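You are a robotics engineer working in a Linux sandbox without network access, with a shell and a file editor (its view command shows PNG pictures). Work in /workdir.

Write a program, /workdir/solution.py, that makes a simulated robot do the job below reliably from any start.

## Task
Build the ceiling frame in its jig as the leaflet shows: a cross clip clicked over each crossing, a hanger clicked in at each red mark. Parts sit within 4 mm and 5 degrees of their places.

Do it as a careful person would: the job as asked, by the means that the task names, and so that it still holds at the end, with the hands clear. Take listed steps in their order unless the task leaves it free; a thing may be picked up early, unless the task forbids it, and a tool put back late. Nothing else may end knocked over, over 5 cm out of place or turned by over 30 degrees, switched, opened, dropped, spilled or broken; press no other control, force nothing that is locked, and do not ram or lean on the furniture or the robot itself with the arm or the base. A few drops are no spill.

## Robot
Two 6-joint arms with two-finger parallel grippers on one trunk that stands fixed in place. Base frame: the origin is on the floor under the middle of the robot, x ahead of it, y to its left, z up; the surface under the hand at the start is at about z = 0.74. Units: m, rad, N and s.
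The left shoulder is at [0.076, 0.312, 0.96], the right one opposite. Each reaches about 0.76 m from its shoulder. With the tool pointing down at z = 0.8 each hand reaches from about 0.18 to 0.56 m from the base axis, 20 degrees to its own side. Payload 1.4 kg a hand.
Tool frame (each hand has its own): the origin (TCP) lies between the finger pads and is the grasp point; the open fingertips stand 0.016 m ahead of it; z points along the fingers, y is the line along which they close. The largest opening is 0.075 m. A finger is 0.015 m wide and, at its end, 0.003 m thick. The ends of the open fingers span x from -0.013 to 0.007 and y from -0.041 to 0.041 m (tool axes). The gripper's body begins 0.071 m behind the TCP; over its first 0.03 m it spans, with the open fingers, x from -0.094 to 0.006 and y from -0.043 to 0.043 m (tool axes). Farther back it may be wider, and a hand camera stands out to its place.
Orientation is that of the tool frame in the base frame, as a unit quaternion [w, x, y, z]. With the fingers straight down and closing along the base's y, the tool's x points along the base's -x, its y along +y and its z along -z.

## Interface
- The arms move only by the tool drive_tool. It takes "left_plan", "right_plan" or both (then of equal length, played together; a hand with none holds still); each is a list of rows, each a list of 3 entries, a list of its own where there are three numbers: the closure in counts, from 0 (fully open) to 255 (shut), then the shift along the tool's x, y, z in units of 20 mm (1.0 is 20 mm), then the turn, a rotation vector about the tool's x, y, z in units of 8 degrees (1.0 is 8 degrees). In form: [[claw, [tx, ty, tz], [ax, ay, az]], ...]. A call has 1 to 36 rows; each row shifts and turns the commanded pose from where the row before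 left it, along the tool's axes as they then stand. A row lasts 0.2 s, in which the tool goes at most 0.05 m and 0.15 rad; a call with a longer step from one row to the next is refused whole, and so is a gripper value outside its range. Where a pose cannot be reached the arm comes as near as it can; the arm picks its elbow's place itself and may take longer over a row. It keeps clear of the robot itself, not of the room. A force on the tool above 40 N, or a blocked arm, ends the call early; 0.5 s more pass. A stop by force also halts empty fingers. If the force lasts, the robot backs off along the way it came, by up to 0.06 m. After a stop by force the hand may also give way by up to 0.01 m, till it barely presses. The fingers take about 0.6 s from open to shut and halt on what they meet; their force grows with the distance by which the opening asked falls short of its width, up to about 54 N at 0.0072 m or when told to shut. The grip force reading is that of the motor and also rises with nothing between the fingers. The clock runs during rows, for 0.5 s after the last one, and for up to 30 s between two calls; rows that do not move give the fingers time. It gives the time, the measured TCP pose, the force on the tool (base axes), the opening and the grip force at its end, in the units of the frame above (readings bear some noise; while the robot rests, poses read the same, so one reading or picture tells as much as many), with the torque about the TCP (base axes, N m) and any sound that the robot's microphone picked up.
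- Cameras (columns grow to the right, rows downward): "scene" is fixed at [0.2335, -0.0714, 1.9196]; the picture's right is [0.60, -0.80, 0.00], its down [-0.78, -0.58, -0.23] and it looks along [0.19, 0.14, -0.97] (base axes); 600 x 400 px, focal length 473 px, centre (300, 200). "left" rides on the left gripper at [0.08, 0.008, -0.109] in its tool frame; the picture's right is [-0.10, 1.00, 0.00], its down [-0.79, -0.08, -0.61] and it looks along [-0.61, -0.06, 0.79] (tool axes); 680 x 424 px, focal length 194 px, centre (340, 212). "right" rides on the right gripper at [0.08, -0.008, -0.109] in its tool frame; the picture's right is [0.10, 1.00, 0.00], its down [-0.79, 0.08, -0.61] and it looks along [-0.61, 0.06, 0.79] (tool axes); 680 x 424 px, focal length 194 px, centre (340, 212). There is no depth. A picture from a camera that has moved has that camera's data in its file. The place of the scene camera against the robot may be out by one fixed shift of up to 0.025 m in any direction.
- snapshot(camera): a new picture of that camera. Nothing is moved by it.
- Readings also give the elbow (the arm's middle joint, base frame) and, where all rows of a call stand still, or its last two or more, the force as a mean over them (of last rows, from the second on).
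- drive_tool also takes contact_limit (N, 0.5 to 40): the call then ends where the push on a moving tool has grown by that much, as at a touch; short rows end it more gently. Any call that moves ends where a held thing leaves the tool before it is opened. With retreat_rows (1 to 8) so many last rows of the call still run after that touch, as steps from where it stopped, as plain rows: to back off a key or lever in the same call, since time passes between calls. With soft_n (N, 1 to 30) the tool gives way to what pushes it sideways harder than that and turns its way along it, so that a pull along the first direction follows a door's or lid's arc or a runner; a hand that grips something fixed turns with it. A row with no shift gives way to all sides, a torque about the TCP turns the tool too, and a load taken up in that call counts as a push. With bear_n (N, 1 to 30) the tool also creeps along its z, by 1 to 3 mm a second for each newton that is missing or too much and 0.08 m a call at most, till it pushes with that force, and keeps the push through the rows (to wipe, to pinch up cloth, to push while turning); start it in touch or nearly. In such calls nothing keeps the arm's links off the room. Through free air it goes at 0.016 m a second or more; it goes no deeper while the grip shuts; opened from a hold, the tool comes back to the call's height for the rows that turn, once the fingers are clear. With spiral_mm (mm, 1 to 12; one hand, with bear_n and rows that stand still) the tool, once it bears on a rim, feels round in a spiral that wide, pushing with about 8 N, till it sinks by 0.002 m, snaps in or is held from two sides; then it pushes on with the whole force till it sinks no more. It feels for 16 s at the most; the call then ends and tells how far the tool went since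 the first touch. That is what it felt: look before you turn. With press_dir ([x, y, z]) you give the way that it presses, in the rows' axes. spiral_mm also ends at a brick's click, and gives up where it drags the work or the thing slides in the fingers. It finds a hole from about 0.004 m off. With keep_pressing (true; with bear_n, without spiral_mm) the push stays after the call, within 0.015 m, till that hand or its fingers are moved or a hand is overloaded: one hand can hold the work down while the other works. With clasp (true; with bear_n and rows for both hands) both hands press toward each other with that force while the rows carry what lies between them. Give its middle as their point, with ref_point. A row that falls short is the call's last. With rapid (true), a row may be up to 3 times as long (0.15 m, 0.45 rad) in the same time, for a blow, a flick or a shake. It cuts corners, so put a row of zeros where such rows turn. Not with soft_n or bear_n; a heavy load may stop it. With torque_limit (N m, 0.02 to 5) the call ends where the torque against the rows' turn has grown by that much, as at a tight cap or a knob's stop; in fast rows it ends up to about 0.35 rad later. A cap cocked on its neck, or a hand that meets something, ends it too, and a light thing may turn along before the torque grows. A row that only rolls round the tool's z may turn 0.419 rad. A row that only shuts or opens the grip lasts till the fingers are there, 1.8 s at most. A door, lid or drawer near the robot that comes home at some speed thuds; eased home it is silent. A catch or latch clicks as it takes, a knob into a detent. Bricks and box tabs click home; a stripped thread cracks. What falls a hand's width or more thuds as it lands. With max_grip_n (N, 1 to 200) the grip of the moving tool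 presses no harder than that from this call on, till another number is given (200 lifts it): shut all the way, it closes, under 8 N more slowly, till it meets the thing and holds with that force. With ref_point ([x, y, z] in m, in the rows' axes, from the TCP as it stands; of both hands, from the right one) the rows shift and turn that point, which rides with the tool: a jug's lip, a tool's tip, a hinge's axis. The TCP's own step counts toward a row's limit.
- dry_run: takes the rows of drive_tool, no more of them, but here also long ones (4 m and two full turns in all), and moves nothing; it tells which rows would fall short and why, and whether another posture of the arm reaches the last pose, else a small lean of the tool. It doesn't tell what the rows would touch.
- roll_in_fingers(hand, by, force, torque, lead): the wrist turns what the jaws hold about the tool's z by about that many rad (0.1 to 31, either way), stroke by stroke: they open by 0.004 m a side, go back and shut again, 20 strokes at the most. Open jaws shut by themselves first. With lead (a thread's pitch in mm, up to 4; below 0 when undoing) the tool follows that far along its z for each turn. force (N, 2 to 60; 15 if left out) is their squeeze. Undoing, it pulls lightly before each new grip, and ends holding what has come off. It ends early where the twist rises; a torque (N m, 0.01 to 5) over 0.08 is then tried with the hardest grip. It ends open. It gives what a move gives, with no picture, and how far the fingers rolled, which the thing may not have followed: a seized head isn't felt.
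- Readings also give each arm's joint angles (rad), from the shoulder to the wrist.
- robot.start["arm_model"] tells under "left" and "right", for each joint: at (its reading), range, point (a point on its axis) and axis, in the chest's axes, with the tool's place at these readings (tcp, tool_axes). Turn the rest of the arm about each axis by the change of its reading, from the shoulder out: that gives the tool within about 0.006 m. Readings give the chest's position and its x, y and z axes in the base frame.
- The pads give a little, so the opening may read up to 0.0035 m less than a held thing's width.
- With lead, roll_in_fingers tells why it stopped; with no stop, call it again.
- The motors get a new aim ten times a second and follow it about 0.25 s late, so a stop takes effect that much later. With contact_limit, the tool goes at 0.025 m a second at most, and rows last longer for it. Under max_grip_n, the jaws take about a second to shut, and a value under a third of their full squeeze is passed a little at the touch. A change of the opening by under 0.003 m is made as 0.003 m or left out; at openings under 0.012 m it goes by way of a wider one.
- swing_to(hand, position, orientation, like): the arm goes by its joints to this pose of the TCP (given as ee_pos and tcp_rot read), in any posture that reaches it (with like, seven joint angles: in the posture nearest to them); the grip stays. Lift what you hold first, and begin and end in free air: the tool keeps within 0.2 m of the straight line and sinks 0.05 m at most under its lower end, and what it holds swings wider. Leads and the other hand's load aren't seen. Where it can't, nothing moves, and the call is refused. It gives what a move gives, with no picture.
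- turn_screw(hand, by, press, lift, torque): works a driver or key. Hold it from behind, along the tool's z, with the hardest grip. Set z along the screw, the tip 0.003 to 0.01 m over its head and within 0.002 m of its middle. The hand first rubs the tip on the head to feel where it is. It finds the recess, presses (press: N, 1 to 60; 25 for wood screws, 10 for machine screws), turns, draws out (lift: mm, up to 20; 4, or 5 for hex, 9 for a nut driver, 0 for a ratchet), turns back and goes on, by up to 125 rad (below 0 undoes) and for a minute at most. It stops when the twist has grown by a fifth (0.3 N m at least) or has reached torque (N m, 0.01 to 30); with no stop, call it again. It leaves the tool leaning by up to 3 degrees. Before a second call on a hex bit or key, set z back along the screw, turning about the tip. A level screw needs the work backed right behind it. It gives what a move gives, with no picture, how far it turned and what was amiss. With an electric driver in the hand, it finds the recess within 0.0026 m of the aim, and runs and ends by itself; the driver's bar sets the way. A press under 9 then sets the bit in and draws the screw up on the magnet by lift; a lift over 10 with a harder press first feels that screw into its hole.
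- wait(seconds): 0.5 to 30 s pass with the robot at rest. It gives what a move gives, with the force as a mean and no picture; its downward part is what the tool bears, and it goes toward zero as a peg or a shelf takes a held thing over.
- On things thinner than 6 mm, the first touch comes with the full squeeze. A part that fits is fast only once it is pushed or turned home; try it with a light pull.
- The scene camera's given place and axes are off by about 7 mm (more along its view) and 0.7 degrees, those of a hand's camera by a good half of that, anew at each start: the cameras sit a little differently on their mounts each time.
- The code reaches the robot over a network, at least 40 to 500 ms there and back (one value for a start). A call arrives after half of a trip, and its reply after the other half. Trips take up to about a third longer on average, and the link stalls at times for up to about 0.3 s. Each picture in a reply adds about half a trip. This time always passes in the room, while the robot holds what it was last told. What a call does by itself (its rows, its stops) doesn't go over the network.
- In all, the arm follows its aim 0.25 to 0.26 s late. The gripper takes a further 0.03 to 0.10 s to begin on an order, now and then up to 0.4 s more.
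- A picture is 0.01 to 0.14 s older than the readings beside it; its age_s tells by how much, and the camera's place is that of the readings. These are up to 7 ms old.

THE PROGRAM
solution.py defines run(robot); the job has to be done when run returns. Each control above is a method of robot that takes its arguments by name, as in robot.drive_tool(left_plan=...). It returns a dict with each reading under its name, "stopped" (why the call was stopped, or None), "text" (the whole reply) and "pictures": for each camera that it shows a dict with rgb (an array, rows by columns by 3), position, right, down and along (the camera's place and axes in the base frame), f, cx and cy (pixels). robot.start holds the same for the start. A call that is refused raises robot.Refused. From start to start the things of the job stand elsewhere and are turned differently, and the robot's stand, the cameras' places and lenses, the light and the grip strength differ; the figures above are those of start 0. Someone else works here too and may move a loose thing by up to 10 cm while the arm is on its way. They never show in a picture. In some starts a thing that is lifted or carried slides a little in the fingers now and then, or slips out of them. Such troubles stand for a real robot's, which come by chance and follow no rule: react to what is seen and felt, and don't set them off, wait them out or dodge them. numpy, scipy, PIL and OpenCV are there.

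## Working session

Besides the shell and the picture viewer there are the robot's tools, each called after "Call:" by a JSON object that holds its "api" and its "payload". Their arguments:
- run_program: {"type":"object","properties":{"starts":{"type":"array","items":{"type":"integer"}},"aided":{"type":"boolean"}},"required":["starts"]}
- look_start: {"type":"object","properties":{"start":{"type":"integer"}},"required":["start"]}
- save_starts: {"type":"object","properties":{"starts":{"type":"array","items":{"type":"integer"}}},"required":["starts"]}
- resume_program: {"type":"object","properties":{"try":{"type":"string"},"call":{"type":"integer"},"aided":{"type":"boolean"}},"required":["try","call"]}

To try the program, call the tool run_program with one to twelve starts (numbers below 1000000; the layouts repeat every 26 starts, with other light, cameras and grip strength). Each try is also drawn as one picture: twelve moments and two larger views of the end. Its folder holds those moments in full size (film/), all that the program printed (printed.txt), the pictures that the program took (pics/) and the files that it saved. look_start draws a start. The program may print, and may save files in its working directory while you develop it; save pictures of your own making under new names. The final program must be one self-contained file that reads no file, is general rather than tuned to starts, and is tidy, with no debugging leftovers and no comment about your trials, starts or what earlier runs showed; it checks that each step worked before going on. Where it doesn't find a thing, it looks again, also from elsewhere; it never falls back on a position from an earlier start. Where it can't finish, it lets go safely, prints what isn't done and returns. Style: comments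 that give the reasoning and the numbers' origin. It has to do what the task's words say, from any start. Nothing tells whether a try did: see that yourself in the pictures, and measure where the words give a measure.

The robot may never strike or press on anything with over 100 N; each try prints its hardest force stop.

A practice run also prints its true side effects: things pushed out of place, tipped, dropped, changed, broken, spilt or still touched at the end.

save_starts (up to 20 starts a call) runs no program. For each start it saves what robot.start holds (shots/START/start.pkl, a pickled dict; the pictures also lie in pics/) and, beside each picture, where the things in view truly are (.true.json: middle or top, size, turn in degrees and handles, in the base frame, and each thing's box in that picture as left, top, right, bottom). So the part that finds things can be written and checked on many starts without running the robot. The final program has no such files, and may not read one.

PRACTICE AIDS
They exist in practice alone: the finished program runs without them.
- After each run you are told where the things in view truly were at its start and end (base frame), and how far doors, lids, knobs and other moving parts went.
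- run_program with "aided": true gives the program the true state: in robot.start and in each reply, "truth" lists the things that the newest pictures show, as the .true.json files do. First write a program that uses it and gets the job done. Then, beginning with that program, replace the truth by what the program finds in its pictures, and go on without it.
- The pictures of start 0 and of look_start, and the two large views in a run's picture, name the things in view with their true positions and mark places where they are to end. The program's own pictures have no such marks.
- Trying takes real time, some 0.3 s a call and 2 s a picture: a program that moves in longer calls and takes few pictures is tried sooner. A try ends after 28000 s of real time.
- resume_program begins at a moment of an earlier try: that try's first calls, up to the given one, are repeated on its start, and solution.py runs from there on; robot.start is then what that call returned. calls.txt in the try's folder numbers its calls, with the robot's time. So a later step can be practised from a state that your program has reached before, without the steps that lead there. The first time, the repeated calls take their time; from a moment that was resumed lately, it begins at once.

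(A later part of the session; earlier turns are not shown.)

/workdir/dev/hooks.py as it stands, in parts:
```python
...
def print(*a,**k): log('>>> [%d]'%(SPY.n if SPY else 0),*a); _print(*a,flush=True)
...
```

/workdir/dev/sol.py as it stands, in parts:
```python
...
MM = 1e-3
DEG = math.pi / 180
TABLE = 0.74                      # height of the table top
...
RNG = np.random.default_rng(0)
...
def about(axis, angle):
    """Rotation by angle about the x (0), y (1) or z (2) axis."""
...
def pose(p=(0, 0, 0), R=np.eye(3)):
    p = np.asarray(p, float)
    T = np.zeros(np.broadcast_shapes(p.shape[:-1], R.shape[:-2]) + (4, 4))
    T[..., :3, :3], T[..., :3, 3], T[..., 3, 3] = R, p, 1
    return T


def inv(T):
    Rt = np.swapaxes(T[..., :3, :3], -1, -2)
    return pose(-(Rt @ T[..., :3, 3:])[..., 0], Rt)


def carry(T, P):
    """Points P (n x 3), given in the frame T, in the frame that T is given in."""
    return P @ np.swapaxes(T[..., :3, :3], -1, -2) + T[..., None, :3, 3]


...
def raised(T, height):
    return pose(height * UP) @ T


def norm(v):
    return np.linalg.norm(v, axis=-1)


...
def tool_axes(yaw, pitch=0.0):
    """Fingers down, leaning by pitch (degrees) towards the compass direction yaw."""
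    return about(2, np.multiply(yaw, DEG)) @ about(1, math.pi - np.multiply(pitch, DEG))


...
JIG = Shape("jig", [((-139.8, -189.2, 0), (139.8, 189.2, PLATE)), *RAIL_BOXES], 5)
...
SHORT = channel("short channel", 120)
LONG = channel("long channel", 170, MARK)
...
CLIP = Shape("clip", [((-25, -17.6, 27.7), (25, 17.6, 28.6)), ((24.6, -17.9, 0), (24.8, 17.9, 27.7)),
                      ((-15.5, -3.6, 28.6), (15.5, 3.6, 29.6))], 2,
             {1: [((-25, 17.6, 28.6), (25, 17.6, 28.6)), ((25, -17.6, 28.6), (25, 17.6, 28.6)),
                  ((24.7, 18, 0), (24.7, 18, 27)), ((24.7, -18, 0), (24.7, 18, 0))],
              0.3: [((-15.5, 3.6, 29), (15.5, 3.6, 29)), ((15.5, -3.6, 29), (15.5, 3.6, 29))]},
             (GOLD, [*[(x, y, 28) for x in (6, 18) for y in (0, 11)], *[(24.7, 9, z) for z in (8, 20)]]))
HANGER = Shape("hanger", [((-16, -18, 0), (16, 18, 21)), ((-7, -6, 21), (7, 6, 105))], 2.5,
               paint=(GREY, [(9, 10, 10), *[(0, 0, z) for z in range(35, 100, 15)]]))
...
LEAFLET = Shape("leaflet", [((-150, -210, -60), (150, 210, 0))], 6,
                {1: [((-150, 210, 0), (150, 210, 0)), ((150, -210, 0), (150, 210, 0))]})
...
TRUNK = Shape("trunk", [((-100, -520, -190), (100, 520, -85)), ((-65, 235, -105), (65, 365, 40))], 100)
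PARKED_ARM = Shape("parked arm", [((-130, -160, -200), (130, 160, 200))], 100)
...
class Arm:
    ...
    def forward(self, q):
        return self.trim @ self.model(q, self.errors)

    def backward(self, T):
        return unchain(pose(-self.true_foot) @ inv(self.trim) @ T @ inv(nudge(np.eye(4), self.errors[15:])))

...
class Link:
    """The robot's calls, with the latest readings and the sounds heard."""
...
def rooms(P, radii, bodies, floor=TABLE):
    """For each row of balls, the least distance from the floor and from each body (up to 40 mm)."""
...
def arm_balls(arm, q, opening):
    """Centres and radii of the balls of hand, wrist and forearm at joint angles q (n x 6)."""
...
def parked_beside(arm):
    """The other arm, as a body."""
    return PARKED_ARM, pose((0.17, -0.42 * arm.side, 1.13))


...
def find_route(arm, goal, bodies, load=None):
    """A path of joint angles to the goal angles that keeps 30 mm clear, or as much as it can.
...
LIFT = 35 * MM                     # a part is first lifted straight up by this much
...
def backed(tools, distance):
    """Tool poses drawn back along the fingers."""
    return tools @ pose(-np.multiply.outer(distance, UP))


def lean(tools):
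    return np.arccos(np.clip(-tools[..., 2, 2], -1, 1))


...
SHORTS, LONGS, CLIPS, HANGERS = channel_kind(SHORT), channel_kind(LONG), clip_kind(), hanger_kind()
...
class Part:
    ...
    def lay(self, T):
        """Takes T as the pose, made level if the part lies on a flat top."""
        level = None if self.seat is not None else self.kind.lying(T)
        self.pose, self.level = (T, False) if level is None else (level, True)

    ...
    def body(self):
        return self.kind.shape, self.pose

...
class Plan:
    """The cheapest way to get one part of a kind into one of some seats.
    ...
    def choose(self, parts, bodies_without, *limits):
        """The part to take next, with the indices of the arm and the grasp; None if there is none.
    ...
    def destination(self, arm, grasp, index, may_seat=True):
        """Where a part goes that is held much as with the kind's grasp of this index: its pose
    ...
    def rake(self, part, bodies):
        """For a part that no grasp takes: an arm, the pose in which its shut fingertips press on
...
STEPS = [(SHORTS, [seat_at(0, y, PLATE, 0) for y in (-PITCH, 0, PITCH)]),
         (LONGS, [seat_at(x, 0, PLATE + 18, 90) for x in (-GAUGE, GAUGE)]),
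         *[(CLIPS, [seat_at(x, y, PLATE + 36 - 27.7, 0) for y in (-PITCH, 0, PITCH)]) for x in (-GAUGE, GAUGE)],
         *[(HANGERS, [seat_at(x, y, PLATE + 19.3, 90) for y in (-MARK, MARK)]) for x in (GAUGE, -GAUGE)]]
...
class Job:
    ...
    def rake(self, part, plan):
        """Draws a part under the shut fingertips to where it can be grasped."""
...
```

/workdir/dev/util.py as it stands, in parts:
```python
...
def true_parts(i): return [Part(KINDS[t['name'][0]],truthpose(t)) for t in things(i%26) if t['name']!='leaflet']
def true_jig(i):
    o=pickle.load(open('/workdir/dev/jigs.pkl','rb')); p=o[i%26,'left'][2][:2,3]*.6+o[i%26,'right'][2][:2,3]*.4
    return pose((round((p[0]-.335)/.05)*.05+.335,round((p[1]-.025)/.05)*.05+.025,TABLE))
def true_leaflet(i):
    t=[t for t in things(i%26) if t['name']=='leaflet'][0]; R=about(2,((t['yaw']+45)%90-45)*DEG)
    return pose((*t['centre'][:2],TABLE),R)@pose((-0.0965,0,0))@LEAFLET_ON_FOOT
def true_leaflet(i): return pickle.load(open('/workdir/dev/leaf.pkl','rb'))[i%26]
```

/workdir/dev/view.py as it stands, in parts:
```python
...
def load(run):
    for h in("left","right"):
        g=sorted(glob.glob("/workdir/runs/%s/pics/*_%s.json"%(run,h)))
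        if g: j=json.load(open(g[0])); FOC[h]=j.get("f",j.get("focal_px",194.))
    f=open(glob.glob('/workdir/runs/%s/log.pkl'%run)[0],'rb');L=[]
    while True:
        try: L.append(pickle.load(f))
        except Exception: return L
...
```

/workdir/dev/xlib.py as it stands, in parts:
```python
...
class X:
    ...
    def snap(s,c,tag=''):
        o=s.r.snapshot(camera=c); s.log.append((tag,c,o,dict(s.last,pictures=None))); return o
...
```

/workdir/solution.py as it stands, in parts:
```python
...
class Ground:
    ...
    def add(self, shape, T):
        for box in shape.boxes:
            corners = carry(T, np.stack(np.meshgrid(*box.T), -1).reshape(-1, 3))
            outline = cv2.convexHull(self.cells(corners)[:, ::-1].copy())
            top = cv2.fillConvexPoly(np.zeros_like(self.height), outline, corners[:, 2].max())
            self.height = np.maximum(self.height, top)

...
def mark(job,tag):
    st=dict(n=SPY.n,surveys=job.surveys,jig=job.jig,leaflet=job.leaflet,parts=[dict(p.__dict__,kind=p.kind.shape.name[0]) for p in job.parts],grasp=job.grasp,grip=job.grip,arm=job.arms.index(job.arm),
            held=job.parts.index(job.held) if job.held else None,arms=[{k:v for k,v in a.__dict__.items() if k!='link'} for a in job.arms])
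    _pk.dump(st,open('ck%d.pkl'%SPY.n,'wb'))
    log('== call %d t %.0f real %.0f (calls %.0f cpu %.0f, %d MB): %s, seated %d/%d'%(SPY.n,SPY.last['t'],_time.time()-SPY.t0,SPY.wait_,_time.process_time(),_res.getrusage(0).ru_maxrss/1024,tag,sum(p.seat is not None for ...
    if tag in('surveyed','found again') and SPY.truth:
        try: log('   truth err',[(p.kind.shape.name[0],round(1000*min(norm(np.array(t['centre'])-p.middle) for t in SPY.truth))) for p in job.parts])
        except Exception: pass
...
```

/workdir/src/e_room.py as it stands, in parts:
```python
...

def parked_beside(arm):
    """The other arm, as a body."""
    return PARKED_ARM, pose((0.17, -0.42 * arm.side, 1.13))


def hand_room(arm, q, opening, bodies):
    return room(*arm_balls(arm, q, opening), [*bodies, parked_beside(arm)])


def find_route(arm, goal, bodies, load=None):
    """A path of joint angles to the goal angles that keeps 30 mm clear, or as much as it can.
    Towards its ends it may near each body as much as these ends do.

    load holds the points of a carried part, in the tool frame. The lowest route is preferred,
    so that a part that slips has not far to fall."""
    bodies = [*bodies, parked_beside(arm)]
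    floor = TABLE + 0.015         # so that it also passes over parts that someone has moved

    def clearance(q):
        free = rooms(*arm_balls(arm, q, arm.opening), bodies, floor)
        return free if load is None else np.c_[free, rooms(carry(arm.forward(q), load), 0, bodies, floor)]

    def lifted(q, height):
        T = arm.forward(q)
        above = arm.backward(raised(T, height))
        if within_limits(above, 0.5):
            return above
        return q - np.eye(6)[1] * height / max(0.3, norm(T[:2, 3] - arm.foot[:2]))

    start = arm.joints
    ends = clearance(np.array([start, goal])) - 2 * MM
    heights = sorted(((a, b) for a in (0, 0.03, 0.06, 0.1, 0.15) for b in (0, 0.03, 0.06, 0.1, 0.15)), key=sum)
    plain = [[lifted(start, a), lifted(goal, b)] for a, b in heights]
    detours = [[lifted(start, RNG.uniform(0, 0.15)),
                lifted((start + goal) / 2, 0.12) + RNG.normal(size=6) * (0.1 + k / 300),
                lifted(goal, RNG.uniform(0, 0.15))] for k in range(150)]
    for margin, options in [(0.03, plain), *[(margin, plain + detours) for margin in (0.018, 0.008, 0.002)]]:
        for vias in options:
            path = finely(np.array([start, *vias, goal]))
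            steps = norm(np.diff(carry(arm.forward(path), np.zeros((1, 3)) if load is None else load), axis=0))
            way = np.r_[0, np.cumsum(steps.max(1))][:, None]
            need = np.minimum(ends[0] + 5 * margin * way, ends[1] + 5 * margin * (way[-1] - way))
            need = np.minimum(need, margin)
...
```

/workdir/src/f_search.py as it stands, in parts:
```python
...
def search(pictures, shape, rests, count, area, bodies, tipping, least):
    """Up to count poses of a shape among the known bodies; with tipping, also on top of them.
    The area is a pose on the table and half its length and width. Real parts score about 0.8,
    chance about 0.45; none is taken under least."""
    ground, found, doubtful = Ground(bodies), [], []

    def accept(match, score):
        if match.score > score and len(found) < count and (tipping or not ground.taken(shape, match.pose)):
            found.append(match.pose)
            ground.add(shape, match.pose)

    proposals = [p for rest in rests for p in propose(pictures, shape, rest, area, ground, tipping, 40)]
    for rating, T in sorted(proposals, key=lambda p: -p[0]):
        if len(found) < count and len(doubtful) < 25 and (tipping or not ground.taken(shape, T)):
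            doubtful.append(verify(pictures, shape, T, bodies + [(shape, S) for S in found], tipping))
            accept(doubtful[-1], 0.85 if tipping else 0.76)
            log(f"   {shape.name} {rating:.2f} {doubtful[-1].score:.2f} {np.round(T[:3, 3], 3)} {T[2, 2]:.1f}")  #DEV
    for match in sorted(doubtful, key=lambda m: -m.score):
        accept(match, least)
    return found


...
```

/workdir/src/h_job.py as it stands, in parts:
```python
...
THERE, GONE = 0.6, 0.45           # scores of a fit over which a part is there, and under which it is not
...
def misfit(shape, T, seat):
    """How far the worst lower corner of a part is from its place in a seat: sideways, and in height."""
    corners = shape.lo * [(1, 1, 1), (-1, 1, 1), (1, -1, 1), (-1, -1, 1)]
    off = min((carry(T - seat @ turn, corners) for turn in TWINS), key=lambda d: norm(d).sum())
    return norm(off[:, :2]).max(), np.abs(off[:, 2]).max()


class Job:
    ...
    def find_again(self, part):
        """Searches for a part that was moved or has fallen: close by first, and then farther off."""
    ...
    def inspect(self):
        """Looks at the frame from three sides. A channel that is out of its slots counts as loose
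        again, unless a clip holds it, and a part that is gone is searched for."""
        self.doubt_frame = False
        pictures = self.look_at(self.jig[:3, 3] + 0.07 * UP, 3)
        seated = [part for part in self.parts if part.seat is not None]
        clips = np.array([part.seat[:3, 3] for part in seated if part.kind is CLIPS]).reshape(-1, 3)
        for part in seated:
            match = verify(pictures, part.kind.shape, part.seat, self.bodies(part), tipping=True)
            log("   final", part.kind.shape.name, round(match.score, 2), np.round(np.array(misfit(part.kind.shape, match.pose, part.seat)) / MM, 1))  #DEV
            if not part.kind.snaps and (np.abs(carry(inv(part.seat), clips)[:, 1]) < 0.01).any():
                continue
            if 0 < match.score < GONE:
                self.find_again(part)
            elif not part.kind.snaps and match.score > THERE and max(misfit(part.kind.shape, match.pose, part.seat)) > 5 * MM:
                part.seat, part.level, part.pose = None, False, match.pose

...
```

```bash
cd /workdir/dev;  export OMP_NUM_THREADS=1 OPENBLAS_NUM_THREADS=1; cat > t_plan.py <<'E'
import time; t0=time.time()
from util import *
import sol
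print('import %.1f'%(time.time()-t0),[len(k.grasps) for k in (SHORTS,LONGS,CLIPS,HANGERS)])
class R: start=pickle.load(open('/workdir/shots/0/start.pkl','rb'))
class A(Arm):
    joints=None; opening=.075
link=Link(R); arms=[A(link,h) for h in('left','right')]
N=[0]; _f=sol.finely
def fin(c): N[0]+=1; return _f(c)
sol.finely=fin
def park(a): return a.backward(pose((0.22, 0.5 * a.side, 0.97), tool_axes(50 * a.side)))
def go(a,T,B,load=None):
    N[0]=0; q=a.backward(T) if T is not None else park(a); p=find_route(a,q,B,load); a.joints=q
    return '[NOWAY]' if p is None else '' if N[0]<=25 else '[18]' if N[0]<=200 else '[8]' if N[0]<=375 else '[2]'
for i in (map(int,sys.argv[1:]) if len(sys.argv)>1 else range(26)):
    J=true_jig(i); parts=true_parts(i); t0=time.time()
    for a in arms: a.joints=park(a)
    fixed=[(JIG,J),(TRUNK,pose((.06,0,.96))),(LEAFLET,true_leaflet(i))]
    bw=lambda *ps: fixed+[p.body for p in parts if p not in ps]
    out=[]; last=arms[0]
    for kind,seats in STEPS:
        seats=[J@s for s in seats]; n=0
        while seats and n<14:
            n+=1; loose=[p for p in parts if p.kind is kind and p.seat is None]
            pl=Plan(arms,J,kind,seats,bw()); c=pl.choose(loose,bw); rel=c is None; c=c or pl.choose(loose,bw,.45,.5*MM)
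            if c is None and loose:
                p=min(loose,key=lambda p:min(norm(p.pose[:3,3]-a.foot) for a in arms)); r=pl.rake(p,bw(p))
                if r: out.append('RAKE%s%d:%s%s'%(r[0].hand[0],lean(r[1])/DEG,np.round(p.pose[:2,3],2),np.round(r[2][:2],2))); p.pose=pose(r[2])@p.pose; continue
            if c is None:
                out.append('!!%s%s'%(kind.shape.name[:2],[np.round(p.pose[:2,3],2).tolist() for p in loose])); break
            p,a,g=c; a=arms[a]; G=kind.grasps[g]; l0=lean(p.pose@G)/DEG; w=''
            if a is not last: w+=go(last,None,bw())
            last=a; a.opening=min(.075,kind.widths[g]+.016); w+=go(a,backed(p.pose@G,kind.depths[g]+.025),bw())
            a.opening=kind.widths[g]; a.joints=a.backward(raised(p.pose@G,LIFT))
            d=Plan(arms,J,kind,seats,bw(p)).destination(a,G,g)
            if d is None: out.append('!!dest'); break
            T,final=d
            w+=go(a,raised(T@G,kind.rims[0].height+.012 if final else .02),bw(p),carry(inv(G),kind.shape.points[::4]))
            a.opening=min(.075,kind.widths[g]+.012); a.joints=a.backward(backed(T@G,kind.depths[g]+.02))
            out.append('%s%s%s%d%s%s%d%s'%('REL'*rel,kind.shape.name[0],a.hand[0].upper(),l0,'' if kind.firm[g] else '*','>' if final else '~' if T[2,2]>.9 else '_',lean(T@G)/DEG,w))
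            p.lay(T)
            if final: p.seat=T; seats=[s for s in seats if norm(s[:3,3]-T[:3,3])>.01]
    print(i,J[:2,3],len(parts),'%.0fs'%(time.time()-t0),len(out),' '.join(out),flush=True)
E
(timeout 560 python -u t_plan.py 0 1 2 5 6 8 10 11 16 20 21 3 4 > /tmp/a.txt 2>&1 &) ; timeout 560 python -u t_plan.py 7 9 12 13 14 15 17 18 19 22 23 24 25 > /tmp/b.txt 2>&1; sleep 5; cat /tmp/a.txt; grep -c . /tmp/b.txt; grep -o "NOWAY\|\[2\]\|\[8\]\|\[18\]\|REL\|RAKE\|!!" /tmp/b.txt | sort | uniq -c
```

```text
import 3.3 [276, 272, 1272, 2374]
0 [0.44 0.12] 15 32s 25 sL0>0 sL7>7 sL7>7 lR14>14 lR37>37 cL22>22 cL30*~30 cL0>0 cL37*~37 cL0>0 cL37*~37 cL0>0 cR45*~45 cL14>14 cR59*~59 cR22>22 hR50~45 hL7>7 hR36~59 hL22>22 hR36~59 hR7>7[18] hR39*_39 hL36~59[18] hL0>0[18]
1 [0.44 0.08] 15 31s 24 sL0>0 sL7>7 sL7>7 lR7>7 lR30>30 cL30>30 cL30>30 cL37*~37 cL0>0 cR45~45 cR14>14 cR52*~52[18] cL22>22[18] RELcL45*~45 cL0>0 hR43~52 hR22>22[18] hR50~45 hL14>14[18] hR43~52 hR0>0[18] hR1_1 hL36~59[18][18] hL0>0[18]
2 [0.44 0.12] 15 34s 25 sL0>0 sL7>7 sL7>7 lR14>14 lL22>22 cL30*~30 cL0>0 cL37*~37 cL0>0 cL37>37 cL37*~37 cL0>0 cR52~52 cL14>14 cR59*~59 cR22>22 hR50~45 hL7>7 hR36~59 hL14>14 hR54*~45 hR7>7[18] hR1_1 hR35~59 hL14>14[18]
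5 [0.44 0.03] 15 31s 25 sL0>0 sL7>7 sL14>14 lR0>0 lR22>22 cR30>30 cL30*~30 cL0>0 cL30*~30 cL0>0 cL37*~37 cL0>0 cR37*~37 cR7>7 cR45*~45 cR22>22 hR50~45 hR14>14 hR40*~59 hL7>7[18] hR36~59 hR0>0[18] hR9_8 hR28~67[18] hL0>0[18]
6 [0.44 0.12] 15 35s 23 sL0>0 sL7>7 RAKEl32:[0.6  0.62][-0.13 -0.08] sL7>7 lR14>14 lR37>37 cL22>22 cR30>30 cL37>37 cL37>37 cL37*~37 cL0>0 cR45*~45 cL14>14 hR36~59 hL14>14[18] hR50~45 hL14>14 hR36~59 hR7>7[18] hR1_1 hL50~45[18][18] hL0>0[18]
8 [0.44 0.12] 15 26s 23 sL0>0 sL7>7 sL7>7 lR14>14 lR37>37 cL30>30 cL30>30 cL37*~37 cL0>0 cR45~45 cL7>7 cL45*~45 cL0>0 cL45*~45 cL22>22 hR0~0 hL0>0 hR36~59 hL14>14[18] hR28~67 hR7>7[18] hR54*~45 hL14>14
10 [0.44 0.12] 15 39s 26 sL0>0 sL7>7 sL7>7 lR14>14 lR37>37 cL30>30 cL30*~30 cL0>0 cL30*~30 cL0>0 cL37*~37 cL0>0 cR52*~52 cL14>14 RAKEr66:[ 0.78 -0.1 ][-0.13 -0.06] cR37>37 hR37~37 hL7>7 hR50~45 hL14>14 hR1_1 hL50~45[18][NOWAY] hL0>0[18] hR1_1 hL36~59[18] hL0>0
11 [0.44 0.03] 15 51s 26 sL0>0 sL7>7 sL14>14 lR0>0 lR22>22 cL30>30 cR30*~30 cR0>0 cL37*~37 cL0>0 cL52*~52 cL0>0 cR45*~45 cR7>7 RAKEl43:[0.67 0.01][-0.04  0.14] cL30>30 hR50~45 hR14>14[18] hR1_1 hL50~45[18][NOWAY] hL7>7 hR28~67 hR0>0[18] hR46_46 hR35~59[8] hL0>0[18]
16 [0.44 0.12] 15 25s 23 sL0>0 sL7>7 sL7>7 lR14>14 lR37>37 cL30>30 cL30*~30 cL0>0 cL37>37 cL45*~45 cL0>0 cR45*~45 cL14>14 cR45*~45 cR22>22 hR50~45 hL14>14 hR43~52 hL14>14 hR36~59 hR7>7[18] hR36~59[18] hL14>14[18]
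20 [ 0.44 -0.03] 15 33s 25 sL0>0 sL7>7 sL30>30 lR0>0 lR14>14 cL22>22 cL37>37 cR30*~30 cR14>14 cR37*~37 cR0>0 cR37*~37[18] cL7>7[18] cL45*~45 cL22>22 hR50~45 hR7>7[18] hR28~67[18] hL14>14[8] hR16_16 hR35~59 hR0>0[18] hR46_46 hR28~67[18] hL0>0[18]
14
      2 NOWAY
     40 [18]
      5 [8]
```

```bash
cd /workdir/dev;  export OMP_NUM_THREADS=1 OPENBLAS_NUM_THREADS=1; grep NOWAY /tmp/b.txt | cut -c1-600; python - <<'E'
s=open('t_plan.py').read()
s=s.replace("p=find_route(a,q,B,load); a.joints=q","p=find_route(a,q,B,load)\n    if p is None: pickle.dump((a.hand,a.joints,a.opening,q,[(s.name,T) for s,T in B],load),open('/tmp/noway%d.pkl'%i,'wb'))\n    a.joints=q")
open('t_plan.py','w').write(s)
E
(python t_plan.py 0 1 2 5 6 8 10 11 > /tmp/a.txt &); python t_plan.py 7 9 12 13 14 15 17 18 19 22 23 24 25 > /tmp/b.txt; ls /tmp/noway*
```

```text
9 [0.34 0.08] 15 30s 21 sL0>0 sL7>7[18] sL7>7 lR0>0 lR14>14 cL0>0 cL7>7 cL7>7 cL22>22 cL30>30 cR22*~22 cL22>22 hR36~59 hR7>7[18] hR50~45 hL7>7[18] hR43~52 hR0>0[18] hR9_8 hL36~59[18][NOWAY] hL0>0[18]
19 [0.39 0.08] 15 29s 22 sL0>0 sL7>7 sL7>7 lR0>0 lR22>22 cL14>14 cL14>14 cL30>30 cL30>30 cR30*~30 cR0>0 cL45~45 cL0>0 hR30~30 hR14>14 hR36~59[18] hL0>0[18] hR43~52 hR0>0[18] hR9_8 hL50~45[18][NOWAY] hL0>0[18]
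/tmp/noway10.pkl
/tmp/noway11.pkl
/tmp/noway19.pkl
/tmp/noway9.pkl
```

```bash
cd /workdir/dev;  export OMP_NUM_THREADS=1 OPENBLAS_NUM_THREADS=1; cat > t_noway.py <<'E'
from util import *
import glob
class R: start=pickle.load(open('/workdir/shots/0/start.pkl','rb'))
class A(Arm):
    joints=None; opening=.075
SH={s.name:s for s in (JIG,TRUNK,LEAFLET,SHORT,LONG,CLIP,HANGER)}
for f in sorted(glob.glob('/tmp/noway*.pkl')):
    h,q0,op,q1,B,load=pickle.load(open(f,'rb')); a=A(Link(R),h); a.joints=q0; a.opening=op; B=[(SH[n],T) for n,T in B]
    print(f,q0,q1,a.forward(q0)[:3,3],a.forward(q1)[:3,3],find_route(a,q1,B,load) is not None)
    BB=B+[parked_beside(a)]; names=['floor']+[s.name for s,T in BB]
    for q in(q0,q1):
        c=rooms(*arm_balls(a,q[None],op),BB,TABLE+.015)[0]; l=rooms(carry(a.forward(q[None]),load),0,BB,TABLE+.015)[0]
        print('  ',[(n,round(x*1000)) for n,x in zip(names,c) if x<.035],[(n,round(x*1000)) for n,x in zip(names,l) if x<.035])
E
python t_noway.py
```

```text
/tmp/noway10.pkl [-1.05  1.11  1.1   0.1   0.36  0.31] [ 1.2   0.98  1.35  1.11  0.74 -1.16] [ 0.34 -0.27  0.79] [0.33 0.62 0.83] True
   [('floor', 23), ('parked arm', 2)] [('floor', 20)]
   [] [('floor', 5)]
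/tmp/noway11.pkl [-1.1   0.99  1.35 -0.08 -0.14 -0.11] [-0.03  0.73  1.75  0.85 -0.77  1.31] [ 0.35 -0.24  0.79] [0.42 0.44 0.84] True
   [('floor', 25), ('jig', 33), ('parked arm', 5)] [('floor', 20)]
   [] [('floor', 5)]
/tmp/noway19.pkl [-1.21  0.93  1.48 -0.15  0.1   0.08] [ 0.78  0.89  1.52  0.95  0.76 -1.27] [ 0.26 -0.26  0.79] [0.44 0.47 0.83] False
   [('floor', 23), ('jig', 34), ('trunk', 26), ('parked arm', 3)] [('floor', 20)]
   [] [('floor', 5)]
/tmp/noway9.pkl [-1.13  0.96  1.25  0.31  0.05  0.07] [ 0.01  0.66  2.15  0.59 -1.03  1.27] [ 0.3  -0.22  0.79] [0.33 0.47 0.84] False
   [('floor', 25), ('parked arm', 3)] [('floor', 20)]
   [] [('floor', 5)]
```

```bash
cd /workdir && python - <<'E'
p='src/e_room.py'; s=open(p).read()
def rep(a,b):
    global s
    assert s.count(a)==1,(s.count(a),a); s=s.replace(a,b)
rep('''def parked_beside(arm):
    """The other arm, as a body."""
    return PARKED_ARM, pose((0.17, -0.42 * arm.side, 1.13))
''','''def parked_beside(arm, margin):
    """The other arm as a body, set nearer by a margin."""
    return PARKED_ARM, pose((0.155 + margin, (margin - 0.435) * arm.side, 1.145 - margin))
''')
rep("[*bodies, parked_beside(arm)])","[*bodies, parked_beside(arm, 0.025)])")
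rep("bodies = [*bodies, parked_beside(arm)]","bodies = [*bodies, parked_beside(arm, 0)]")
rep("lifted((start + goal) / 2, 0.12) + RNG","lifted((start + goal) / 2, RNG.uniform(0.05, 0.15)) + RNG")
open(p,'w').write(s)
E
python build.py; cd dev;  export OMP_NUM_THREADS=1 OPENBLAS_NUM_THREADS=1; sed -i 's/parked_beside(a)/parked_beside(a,0)/' t_noway.py; python t_noway.py | grep noway | cut -c1-20,110-; rm /tmp/noway*; (python t_plan.py 0 1 2 5 6 8 10 11 16 20 21 3 4 > /tmp/a.txt &); python t_plan.py 7 9 12 13 14 15 17 18 19 22 23 24 25 > /tmp/b.txt; sleep 45; cat /tmp/a.txt /tmp/b.txt | grep -o "NOWAY\|\[2\]\|\[8\]\|\[18\]\|REL\|RAKE\|!!" | sort | uniq -c; cat /tmp/a.txt /tmp/b.txt | awk '{printf "%s:%s ",$1,$(NF>5?6:1)}'
```

```text
/tmp/noway10.pkl [-179] [0.33 0.62 0.83] True
/tmp/noway11.pkl [-179] [0.42 0.44 0.84] True
/tmp/noway19.pkl [-179] [0.44 0.47 0.83] True
/tmp/noway9.pkl [-1.9] [0.33 0.47 0.84] True
      3 RAKE
      1 REL
     75 [18]
import:2374] 0:25 1:24 2:25 5:26 6:24 8:23 10:26 11:26 16:23 20:28s 21:27 3:19 import:2374] 7:21 9:21 12:21 13:24s 14:23 15:20 17:23 18:20 19:22 22:19 23:22 24:19 25:21 
```

```bash
cd /workdir && cat src/c_vision.py; python build.py final; python -m pyflakes solution.py 2>/dev/null | head; awk 'length>120' solution.py | wc -l; wc -l solution.py; python build.py dev
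```

```text
# ---------------------------------------------------------------------------------------------
# Vision: a known shape is laid over the edges in a picture.
# ---------------------------------------------------------------------------------------------

class Picture:
    """A hand camera's picture, with the best known pose of the camera and the tool."""
    BINS = 12                     # edge directions that are told apart
    GRADES = 1500                 # colours are kept as small integers, to save memory

    def __init__(self, shot, tool, mount, opening, doubt=None):
        rgb, self.f = shot["rgb"], shot["f"]
        self.rgb = rgb  #DEV
        self.centre = np.array([shot["cx"], shot["cy"]]) - 0.5
        self.size = np.array(rgb.shape[1::-1])
        self.tool, self.mount, self.opening, self.tool_doubt = tool, mount, opening, doubt
        self.sighted = False      # whether the jig has confirmed that pose
        # Logarithms make an edge equally strong in light and in shade.
        g = np.log(rgb.astype(np.float32) + 20)
        colour = cv2.GaussianBlur(np.dstack([
            g.mean(2), 2 * (g[..., 0] - g[..., 2]), 2 * g[..., 1] - g[..., 0] - g[..., 2]]), (0, 0), 0.7)
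        self.colour = np.rint(colour * self.GRADES).astype(np.int16)
        self.edge_distance = self.measure_edges(colour)
        self.glare = cv2.erode(cv2.medianBlur(rgb, 3)[..., 1], np.ones((3, 3))) > 243
        outline = carry(inv(mount), BODY_OUTLINE)
        outline = np.rint(self.centre + self.f * outline[:, :2] / outline[:, 2:]).astype(np.int32)
        self.body = cv2.fillPoly(np.zeros(rgb.shape[:2], np.uint8), [outline], 1) > 0

    @property
    def camera(self):
        return self.tool @ self.mount

    def doubt(self, T):
        """How uncertain this view of a thing at T is."""
        return levered(self.tool_doubt, T[:3, 3] - self.tool[:3, 3])

    def measure_edges(self, colour):
        """For each direction, every pixel's distance (in quarters) from the nearest edge that runs that way."""
        gx, gy = (cv2.Sobel(colour, cv2.CV_32F, i, 1 - i, scale=1 / 8) for i in (1, 0))
        xx, yy, xy = (gx * gx).sum(2), (gy * gy).sum(2), (gx * gy).sum(2)
        angle = 0.5 * np.arctan2(2 * xy, xx - yy)
        strength = np.sqrt((xx + yy + np.hypot(xx - yy, 2 * xy)) / 2)
        # Most pixels lie on plain surfaces, so a low percentile tells the camera's grain.
        faint = max(0.025, 3 * float(np.percentile(strength, 30)))
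        dx, dy = ((1000 * strength * f(angle)).astype(np.int16) for f in (np.cos, np.sin))
        edge = cv2.Canny(dx, dy, 1000 * faint, 1500 * faint, L2gradient=True) > 0
        maps = []
        for k in range(self.BINS):
            fits = edge & (np.abs(np.sin(angle - k * math.pi / self.BINS)) < math.sin(15 * DEG))
            distance = cv2.distanceTransform((~fits).astype(np.uint8), cv2.DIST_L2, 3)
            maps.append((4 * np.minimum(distance, 63.75)).astype(np.uint8))
        return np.array(maps)

    def project(self, P):
        """Pixels of world points, and whether they are in the frame and beside the gripper's body."""
        Q = carry(inv(self.camera), P)
        uv = self.centre + self.f * Q[..., :2] / np.maximum(Q[..., 2:], 1e-3)
        inside = (Q[..., 2] > 0.02) & (uv > 4).all(-1) & (uv < self.size - 5).all(-1)
        return uv, inside & ~self.lookup(self.body, uv)

    def lookup(self, mask, uv):
        u, v = np.moveaxis(np.clip(np.rint(uv), 0, self.size - 1).astype(int), -1, 0)
        return mask[v, u]

    def behind_fingers(self, P):
        eye, P = self.mount[:3, 3], carry(inv(self.tool), P)
        hidden = np.zeros(len(P), bool)
        for side in (1, -1):
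            flip, pad = np.array([1, side, 1]), np.array([0, self.opening / 2, 0])
            start, ray = eye * flip - pad, (P - eye) * flip
            for planes in FINGER_PLANES:
                rate = ray @ planes[:, :3].T + 1e-12
                t = -(planes[:, :3] @ start + planes[:, 3]) / rate
                enter = np.where(rate < 0, t, 0).max(1)
                hidden |= enter < np.minimum(np.where(rate > 0, t, 1).min(1), 1)
        return hidden

    def shows(self, P, bodies):
        """Which world points are in view; bodies are (shape, pose) pairs that may hide them."""
        seen = self.project(P)[1]
        seen[seen] = ~self.behind_fingers(P[seen])
        for shape, T in bodies:
            back = inv(T)
            seen[seen] = ~shape.hides((back @ self.camera)[:3, 3], carry(back, P[seen]))
        return seen

    def rate(self, P, D, poses, tolerance):
        """Quick match (0 to 1) of edge points P with directions D, for a whole stack of poses."""
        out, worth = [], (1 / (1 + (np.arange(256) / (4 * tolerance)) ** 2) ** 2).astype(np.float32)
        for chunk in np.array_split((inv(self.camera) @ poses).astype(np.float32), 1 + len(poses) // 2000):
            x, y, z = np.moveaxis(chunk[:, :3, :3] @ P.T.astype(np.float32) + chunk[:, :3, 3:], 1, 0)
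            a, b, c = np.moveaxis(chunk[:, :3, :3] @ D.T.astype(np.float32), 1, 0)
            z = np.maximum(z, 1e-3)
            u, v = (np.rint(self.f * w / z + o).astype(np.int32) for w, o in zip((x, y), self.centre))
            k = np.rint(np.arctan2(x * c - a * z, b * z - y * c) * (self.BINS / math.pi)).astype(np.int32)
            inside = (u >= 0) & (v >= 0) & (u < self.size[0]) & (v < self.size[1])
            d = self.edge_distance[k % self.BINS, v * inside, u * inside]
            out.append(np.where(inside, worth[d], 0.2).mean(1))
        return np.concatenate(out)

    def offsets(self, P, D, window):
        """For world edge points: how many pixels beside each the picture has an edge, how far that
        can be trusted, how well it matches, and how the offset changes as the point moves."""
        R = self.camera[:3, :3]
        Q, D = carry(inv(self.camera), P), D @ R
        ray = Q[:, :2] / Q[:, 2:]
        along = D[:, :2] - ray * D[:, 2:]
        along /= norm(along)[:, None] + 1e-12
        normal = along[:, ::-1] * (-1, 1)
        slope = np.c_[normal, -(normal * ray).sum(1)] * (self.f / Q[:, 2:]) @ R.T
        reach = max(3, round(2.5 * window))
        steps = np.arange(-reach - 1, reach + 1.1, 0.5)
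        line = (self.centre + self.f * ray)[:, None] + steps[:, None] * normal[:, None]
        colour = sum(cv2.remap(self.colour, (line + o * along[:, None]).astype(np.float32), None,
                               cv2.INTER_LINEAR, borderMode=cv2.BORDER_REPLICATE) for o in (-1.2, 0, 1.2))
        g = norm(np.subtract(colour[:, 2:], colour[:, :-2], dtype=np.float32)) / (3 * self.GRADES)
        before, here, after = g[:, :-2], g[:, 1:-1], g[:, 2:]
        peak = (here >= before) & (here > after)
        place = steps[2:-2] + peak * 0.25 * (before - after) / np.minimum(before - 2 * here + after, -1e-9)
        weight = peak * here ** 2 / (here ** 2 + 0.04 ** 2) * np.exp(-0.5 * (place / window) ** 2)
        total = weight.sum(1)
        # Where bare metal shines white, no edge can show: it gets the benefit of the doubt.
        quality = np.maximum(weight.max(1), 0.6 * self.lookup(self.glare, self.centre + self.f * ray))
        return (weight * place).sum(1) / (total + 1e-9), total / (total + 0.15), quality, slope


class Match:
    """A fitted pose. score: how well edges and colour match (0 to 1); seen: share of the edges
    that are in view; extent: how much outline that is; odd: distance from the expected pose in
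    standard deviations."""

    def __init__(self, T, score=0.0, seen=0.0, extent=0.0, odd=0.0, covariance=None):
        self.pose, self.score, self.seen, self.extent = T, score, seen, extent
        self.odd, self.covariance = odd, covariance


def visible_edges(pic, shape, T, others):
    """Points, directions and weights of the edges in view, and each point's share of its spot in
    the picture: a face seen edge-on lays all its edges on one line, and that counts only once."""
    if isinstance(shape, Fingers):
        return shape.points, shape.directions, shape.weights, shape.weights
    P = carry(T, shape.points)
    seen = pic.shows(P, [(shape, T), *others])
    uv = pic.project(P[seen])[0]
    crowd = cKDTree(uv).query_ball_point(uv, 2, return_length=True)
    return shape.points[seen], shape.directions[seen], shape.weights[seen], 1 / crowd


def off_colour(pic, shape, T, others):
    """0 if most of the shape's spots have its colour, up to 1 if none has."""
    P = carry(T, shape.spots) if shape.colour else np.zeros((0, 3))
    uv = pic.project(P[pic.shows(P, others)])[0]
    if len(uv) < 3:
        return 0.0
    layer, no, yes = shape.colour
    has = np.clip((pic.lookup(pic.colour, uv)[:, layer] / pic.GRADES - no) / (yes - no), 0, 1)
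    return max(0, 1 - np.maximum(has, 0.5 * pic.lookup(pic.glare, uv)).mean() / 0.6)


def refine(pic, shape, T, expected, doubt, others, windows=(2.5, 1.5, 1.0)):
    """Gauss-Newton fit of a pose to the edges near it; doubt is the spread() about expected."""
    prior = np.linalg.inv(doubt)
    for window in windows:
        P, D, weight, share = visible_edges(pic, shape, T, others)
        if len(P) < 20:
            return Match(T)
        for _ in range(3):
            arm = P @ T[:3, :3].T
            offset, trust, quality, slope = pic.offsets(arm + T[:3, 3], D @ T[:3, :3].T, window)
            trust *= np.sqrt(weight * share)
            J = np.c_[slope, np.cross(arm, slope)]
            H = J.T @ (J * trust[:, None]) + prior
            T = nudge(T, np.linalg.solve(H, J.T @ (trust * offset) + prior @ gap(expected, T)))
    off = gap(T, expected)
    # Seen at a flat angle, metal mirrors the room: a very good outline counts even without the colour.
    score = np.average(quality, weights=weight * share)
    score -= min(0.27, score / 2) * off_colour(pic, shape, T, others)
    return Match(T, score, len(P) / len(shape.points), weight @ share, math.sqrt(off @ prior @ off), np.linalg.inv(H))


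def best_of(matches, penalties):
    """Chance scores about 0.4. What a match has beyond that counts by the outline that it rests on."""
    most = max(m.extent for m in matches) + 1e-9
    return matches[np.argmax([(m.score - 0.4) * math.sqrt(m.extent / most) - p for m, p in zip(matches, penalties)])]


def draw(weights, count):
    """Indices, in random order, each about as often as its weight says."""
    marks = (np.arange(count) + RNG.random()) / count * weights.sum()
    return RNG.permutation(np.searchsorted(np.cumsum(weights), marks))


def locate(pic, shape, expected, doubt, others=(), tries=1500, keep=4):
    """Finds a shape near its expected pose. Thin parts have many parallel edges, and a fit locks
    on the wrong one as readily as on the right one, so it starts from the best of many guesses."""
    P, D, weight, share = visible_edges(pic, shape, expected, others)
    if len(P) < 20:
        return Match(expected)
    some = draw(weight * share, min(150, len(P)))
    scale = np.linalg.cholesky(doubt).T
    guesses = RNG.normal(size=(tries, 6)) * 1.3
    for tolerance, scatter in ((5, 0.4), (3, 0.15), (2, 0)):
        rating = pic.rate(P[some], D[some], nudge(expected, guesses @ scale), tolerance)
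        guesses = guesses[np.argsort(0.002 * norm(guesses) ** 2 - rating)]
        if scatter:
            guesses = np.repeat(guesses[:tries // 25], 15, 0)
            guesses += RNG.normal(size=guesses.shape) * scatter
    starts, outlines = [expected], [pic.project(carry(expected, P[some]))[0]]
    for T in nudge(expected, guesses[:200] @ scale):
        outline = pic.project(carry(T, P[some]))[0]
        if len(starts) <= keep and norm(np.array(outlines) - outline).mean(1).min() > 2:
            starts.append(T)
            outlines.append(outline)
    matches = [refine(pic, shape, T, expected, doubt, others) for T in starts]
    return best_of(matches, [0.002 * m.odd ** 2 for m in matches])


def distinct(poses, rating, count, apart, turned):
    """The best-rated poses that differ from each other by a distance or by an angle."""
    chosen = []
    for T in poses[np.argsort(-rating)[:60 * count]]:
        if all(norm(T[:3, 3] - S[:3, 3]) > apart or np.trace(T[:3, :3].T @ S[:3, :3]) < 1 + 2 * math.cos(turned)
               for S in chosen):
            chosen.append(T)
            if len(chosen) == count:
                break
    return chosen


def grid(xs, ys, yaws, z=TABLE):
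    x, y, yaw = (a.ravel() for a in np.meshgrid(xs, ys, yaws))
    return pose(np.c_[x, y, np.full_like(x, z)], about(2, yaw))


def find_jig(pic):
    """The jig, seen by an arm whose readings may still be out by 10 mm and 6 degrees."""
    places = grid(np.arange(0.26, 0.58, 0.008), np.arange(-0.2, 0.28, 0.008), np.arange(-18, 19, 3) * DEG)
    tops = np.nonzero(JIG.points[:, 2] > 20 * MM)[0]
    some = RNG.permutation(tops)[:120]
    rating = pic.rate(JIG.points[some], JIG.directions[some], places, 5)
    matches = []
    for T in distinct(places, rating, 8, 0.02, 5 * DEG):
        # The error of tilt turns the jig about the point of the table that the camera looks at.
        for _ in range(2):
            match = locate(pic, JIG, T, spread(6, 2), keep=2)
            T = match.pose
        matches.append(match)
    return max(matches, key=lambda m: m.score * min(1, m.seen / 0.3))
3
1973 solution.py
```

```bash
cd /workdir && python - <<'E'
p='src/a_geometry.py'; s=open(p).read()
if not s.startswith('"""'):
    s='''"""Builds the ceiling frame in its jig, in the leaflet's order: three short channels, two long
ones across them, a cross clip over each of the six crossings, and a hanger at each red mark.

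The arms' readings are out by degrees, so everything is measured with the hand cameras, against
the jig. The hands first survey the table. Then, part by part, a planner chooses hand and grip
(setting the part down for a new grip where one does not do); the part is picked up, measured in
the fingers, lined up over its seat by sight, worked in, and pressed until it is heard to snap.
Each of these steps is checked, and after a trouble the part is looked for and taken anew.
"""
'''+s
open(p,'w').write(s)
E
python build.py final; awk 'length>120 {print FILENAME": "FNR": "$0}' solution.py; python - <<'E'
import ast,re,collections
src=open('/workdir/solution.py').read(); t=ast.parse(src)
names=set()
for n in ast.walk(t):
    if isinstance(n,(ast.FunctionDef,ast.ClassDef)): names.add(n.name)
    if isinstance(n,ast.Name) and isinstance(n.ctx,ast.Store) and n.id.isupper(): names.add(n.id)
    if isinstance(n,ast.Attribute) and isinstance(n.ctx,ast.Store): names.add(n.attr)
    if isinstance(n,ast.alias): names.add(n.asname or n.name)
print([n for n in names if len(re.findall(r'\b'+n+r'\b',src))<2])
# unused locals
for f in ast.walk(t):
    if isinstance(f,ast.FunctionDef):
        st={n.id for n in ast.walk(f) if isinstance(n,ast.Name) and isinstance(n.ctx,ast.Store)}|{a.arg for a in f.args.args}
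        ld={n.id for n in ast.walk(f) if isinstance(n,ast.Name) and isinstance(n.ctx,ast.Load)}
        if st-ld-{'_','self'}: print(f.name,st-ld-{'_','self'})
E
```

```text
solution.py: 1267:         places = self.jig @ pose(np.c_[xy, z], about(2, RNG.uniform(0, 2 * math.pi, count))) @ np.array(kind.rests)[rest]
solution.py: 1339:         puts = hold_costs(arm, places @ grasp, kind.widths[one], kind.depths[one], self.bodies, 0.7, 0) + fall / (2 * MM)
solution.py: 1924:             elif not part.kind.snaps and match.score > THERE and max(misfit(part.kind.shape, match.pose, part.seat)) > 5 * MM:
[]
search {'rating'}
first {'onward'}
first {'via', 'to_go'}
```

```bash
cd /workdir && python - <<'E'
def edit(p,pairs):
    s=open(p).read()
    for a,b in pairs:
        assert s.count(a)==1,(s.count(a),a); s=s.replace(a,b)
    open(p,'w').write(s)
edit('src/g_plan.py',[
("        places = self.jig @ pose(np.c_[xy, z], about(2, RNG.uniform(0, 2 * math.pi, count))) @ np.array(kind.rests)[rest]\n",
 "        yaws = RNG.uniform(0, 2 * math.pi, count)\n        places = self.jig @ pose(np.c_[xy, z], about(2, yaws)) @ np.array(kind.rests)[rest]\n"),
("self.bodies, 0.7, 0) + fall / (2 * MM)\n","self.bodies, 0.7, 0)\n        puts += fall / (2 * MM)\n"),
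])
edit('src/h_job.py',[
("""            if 0 < match.score < GONE:
                self.find_again(part)
            elif not part.kind.snaps and match.score > THERE and max(misfit(part.kind.shape, match.pose, part.seat)) > 5 * MM:
""","""            shifted = match.score > THERE and max(misfit(part.kind.shape, match.pose, part.seat)) > 5 * MM
            if 0 < match.score < GONE:
                self.find_again(part)
            elif shifted and not part.kind.snaps:
"""),
])
edit('src/f_search.py',[("for rating, T in sorted(proposals","for _, T in sorted(proposals"),('{shape.name} {rating:.2f} ','{shape.name} {_:.2f} ')])
E
python build.py dev; cp -r src dev/src_ctx10a; python -c "import solution"
```

```text
(no output)
```

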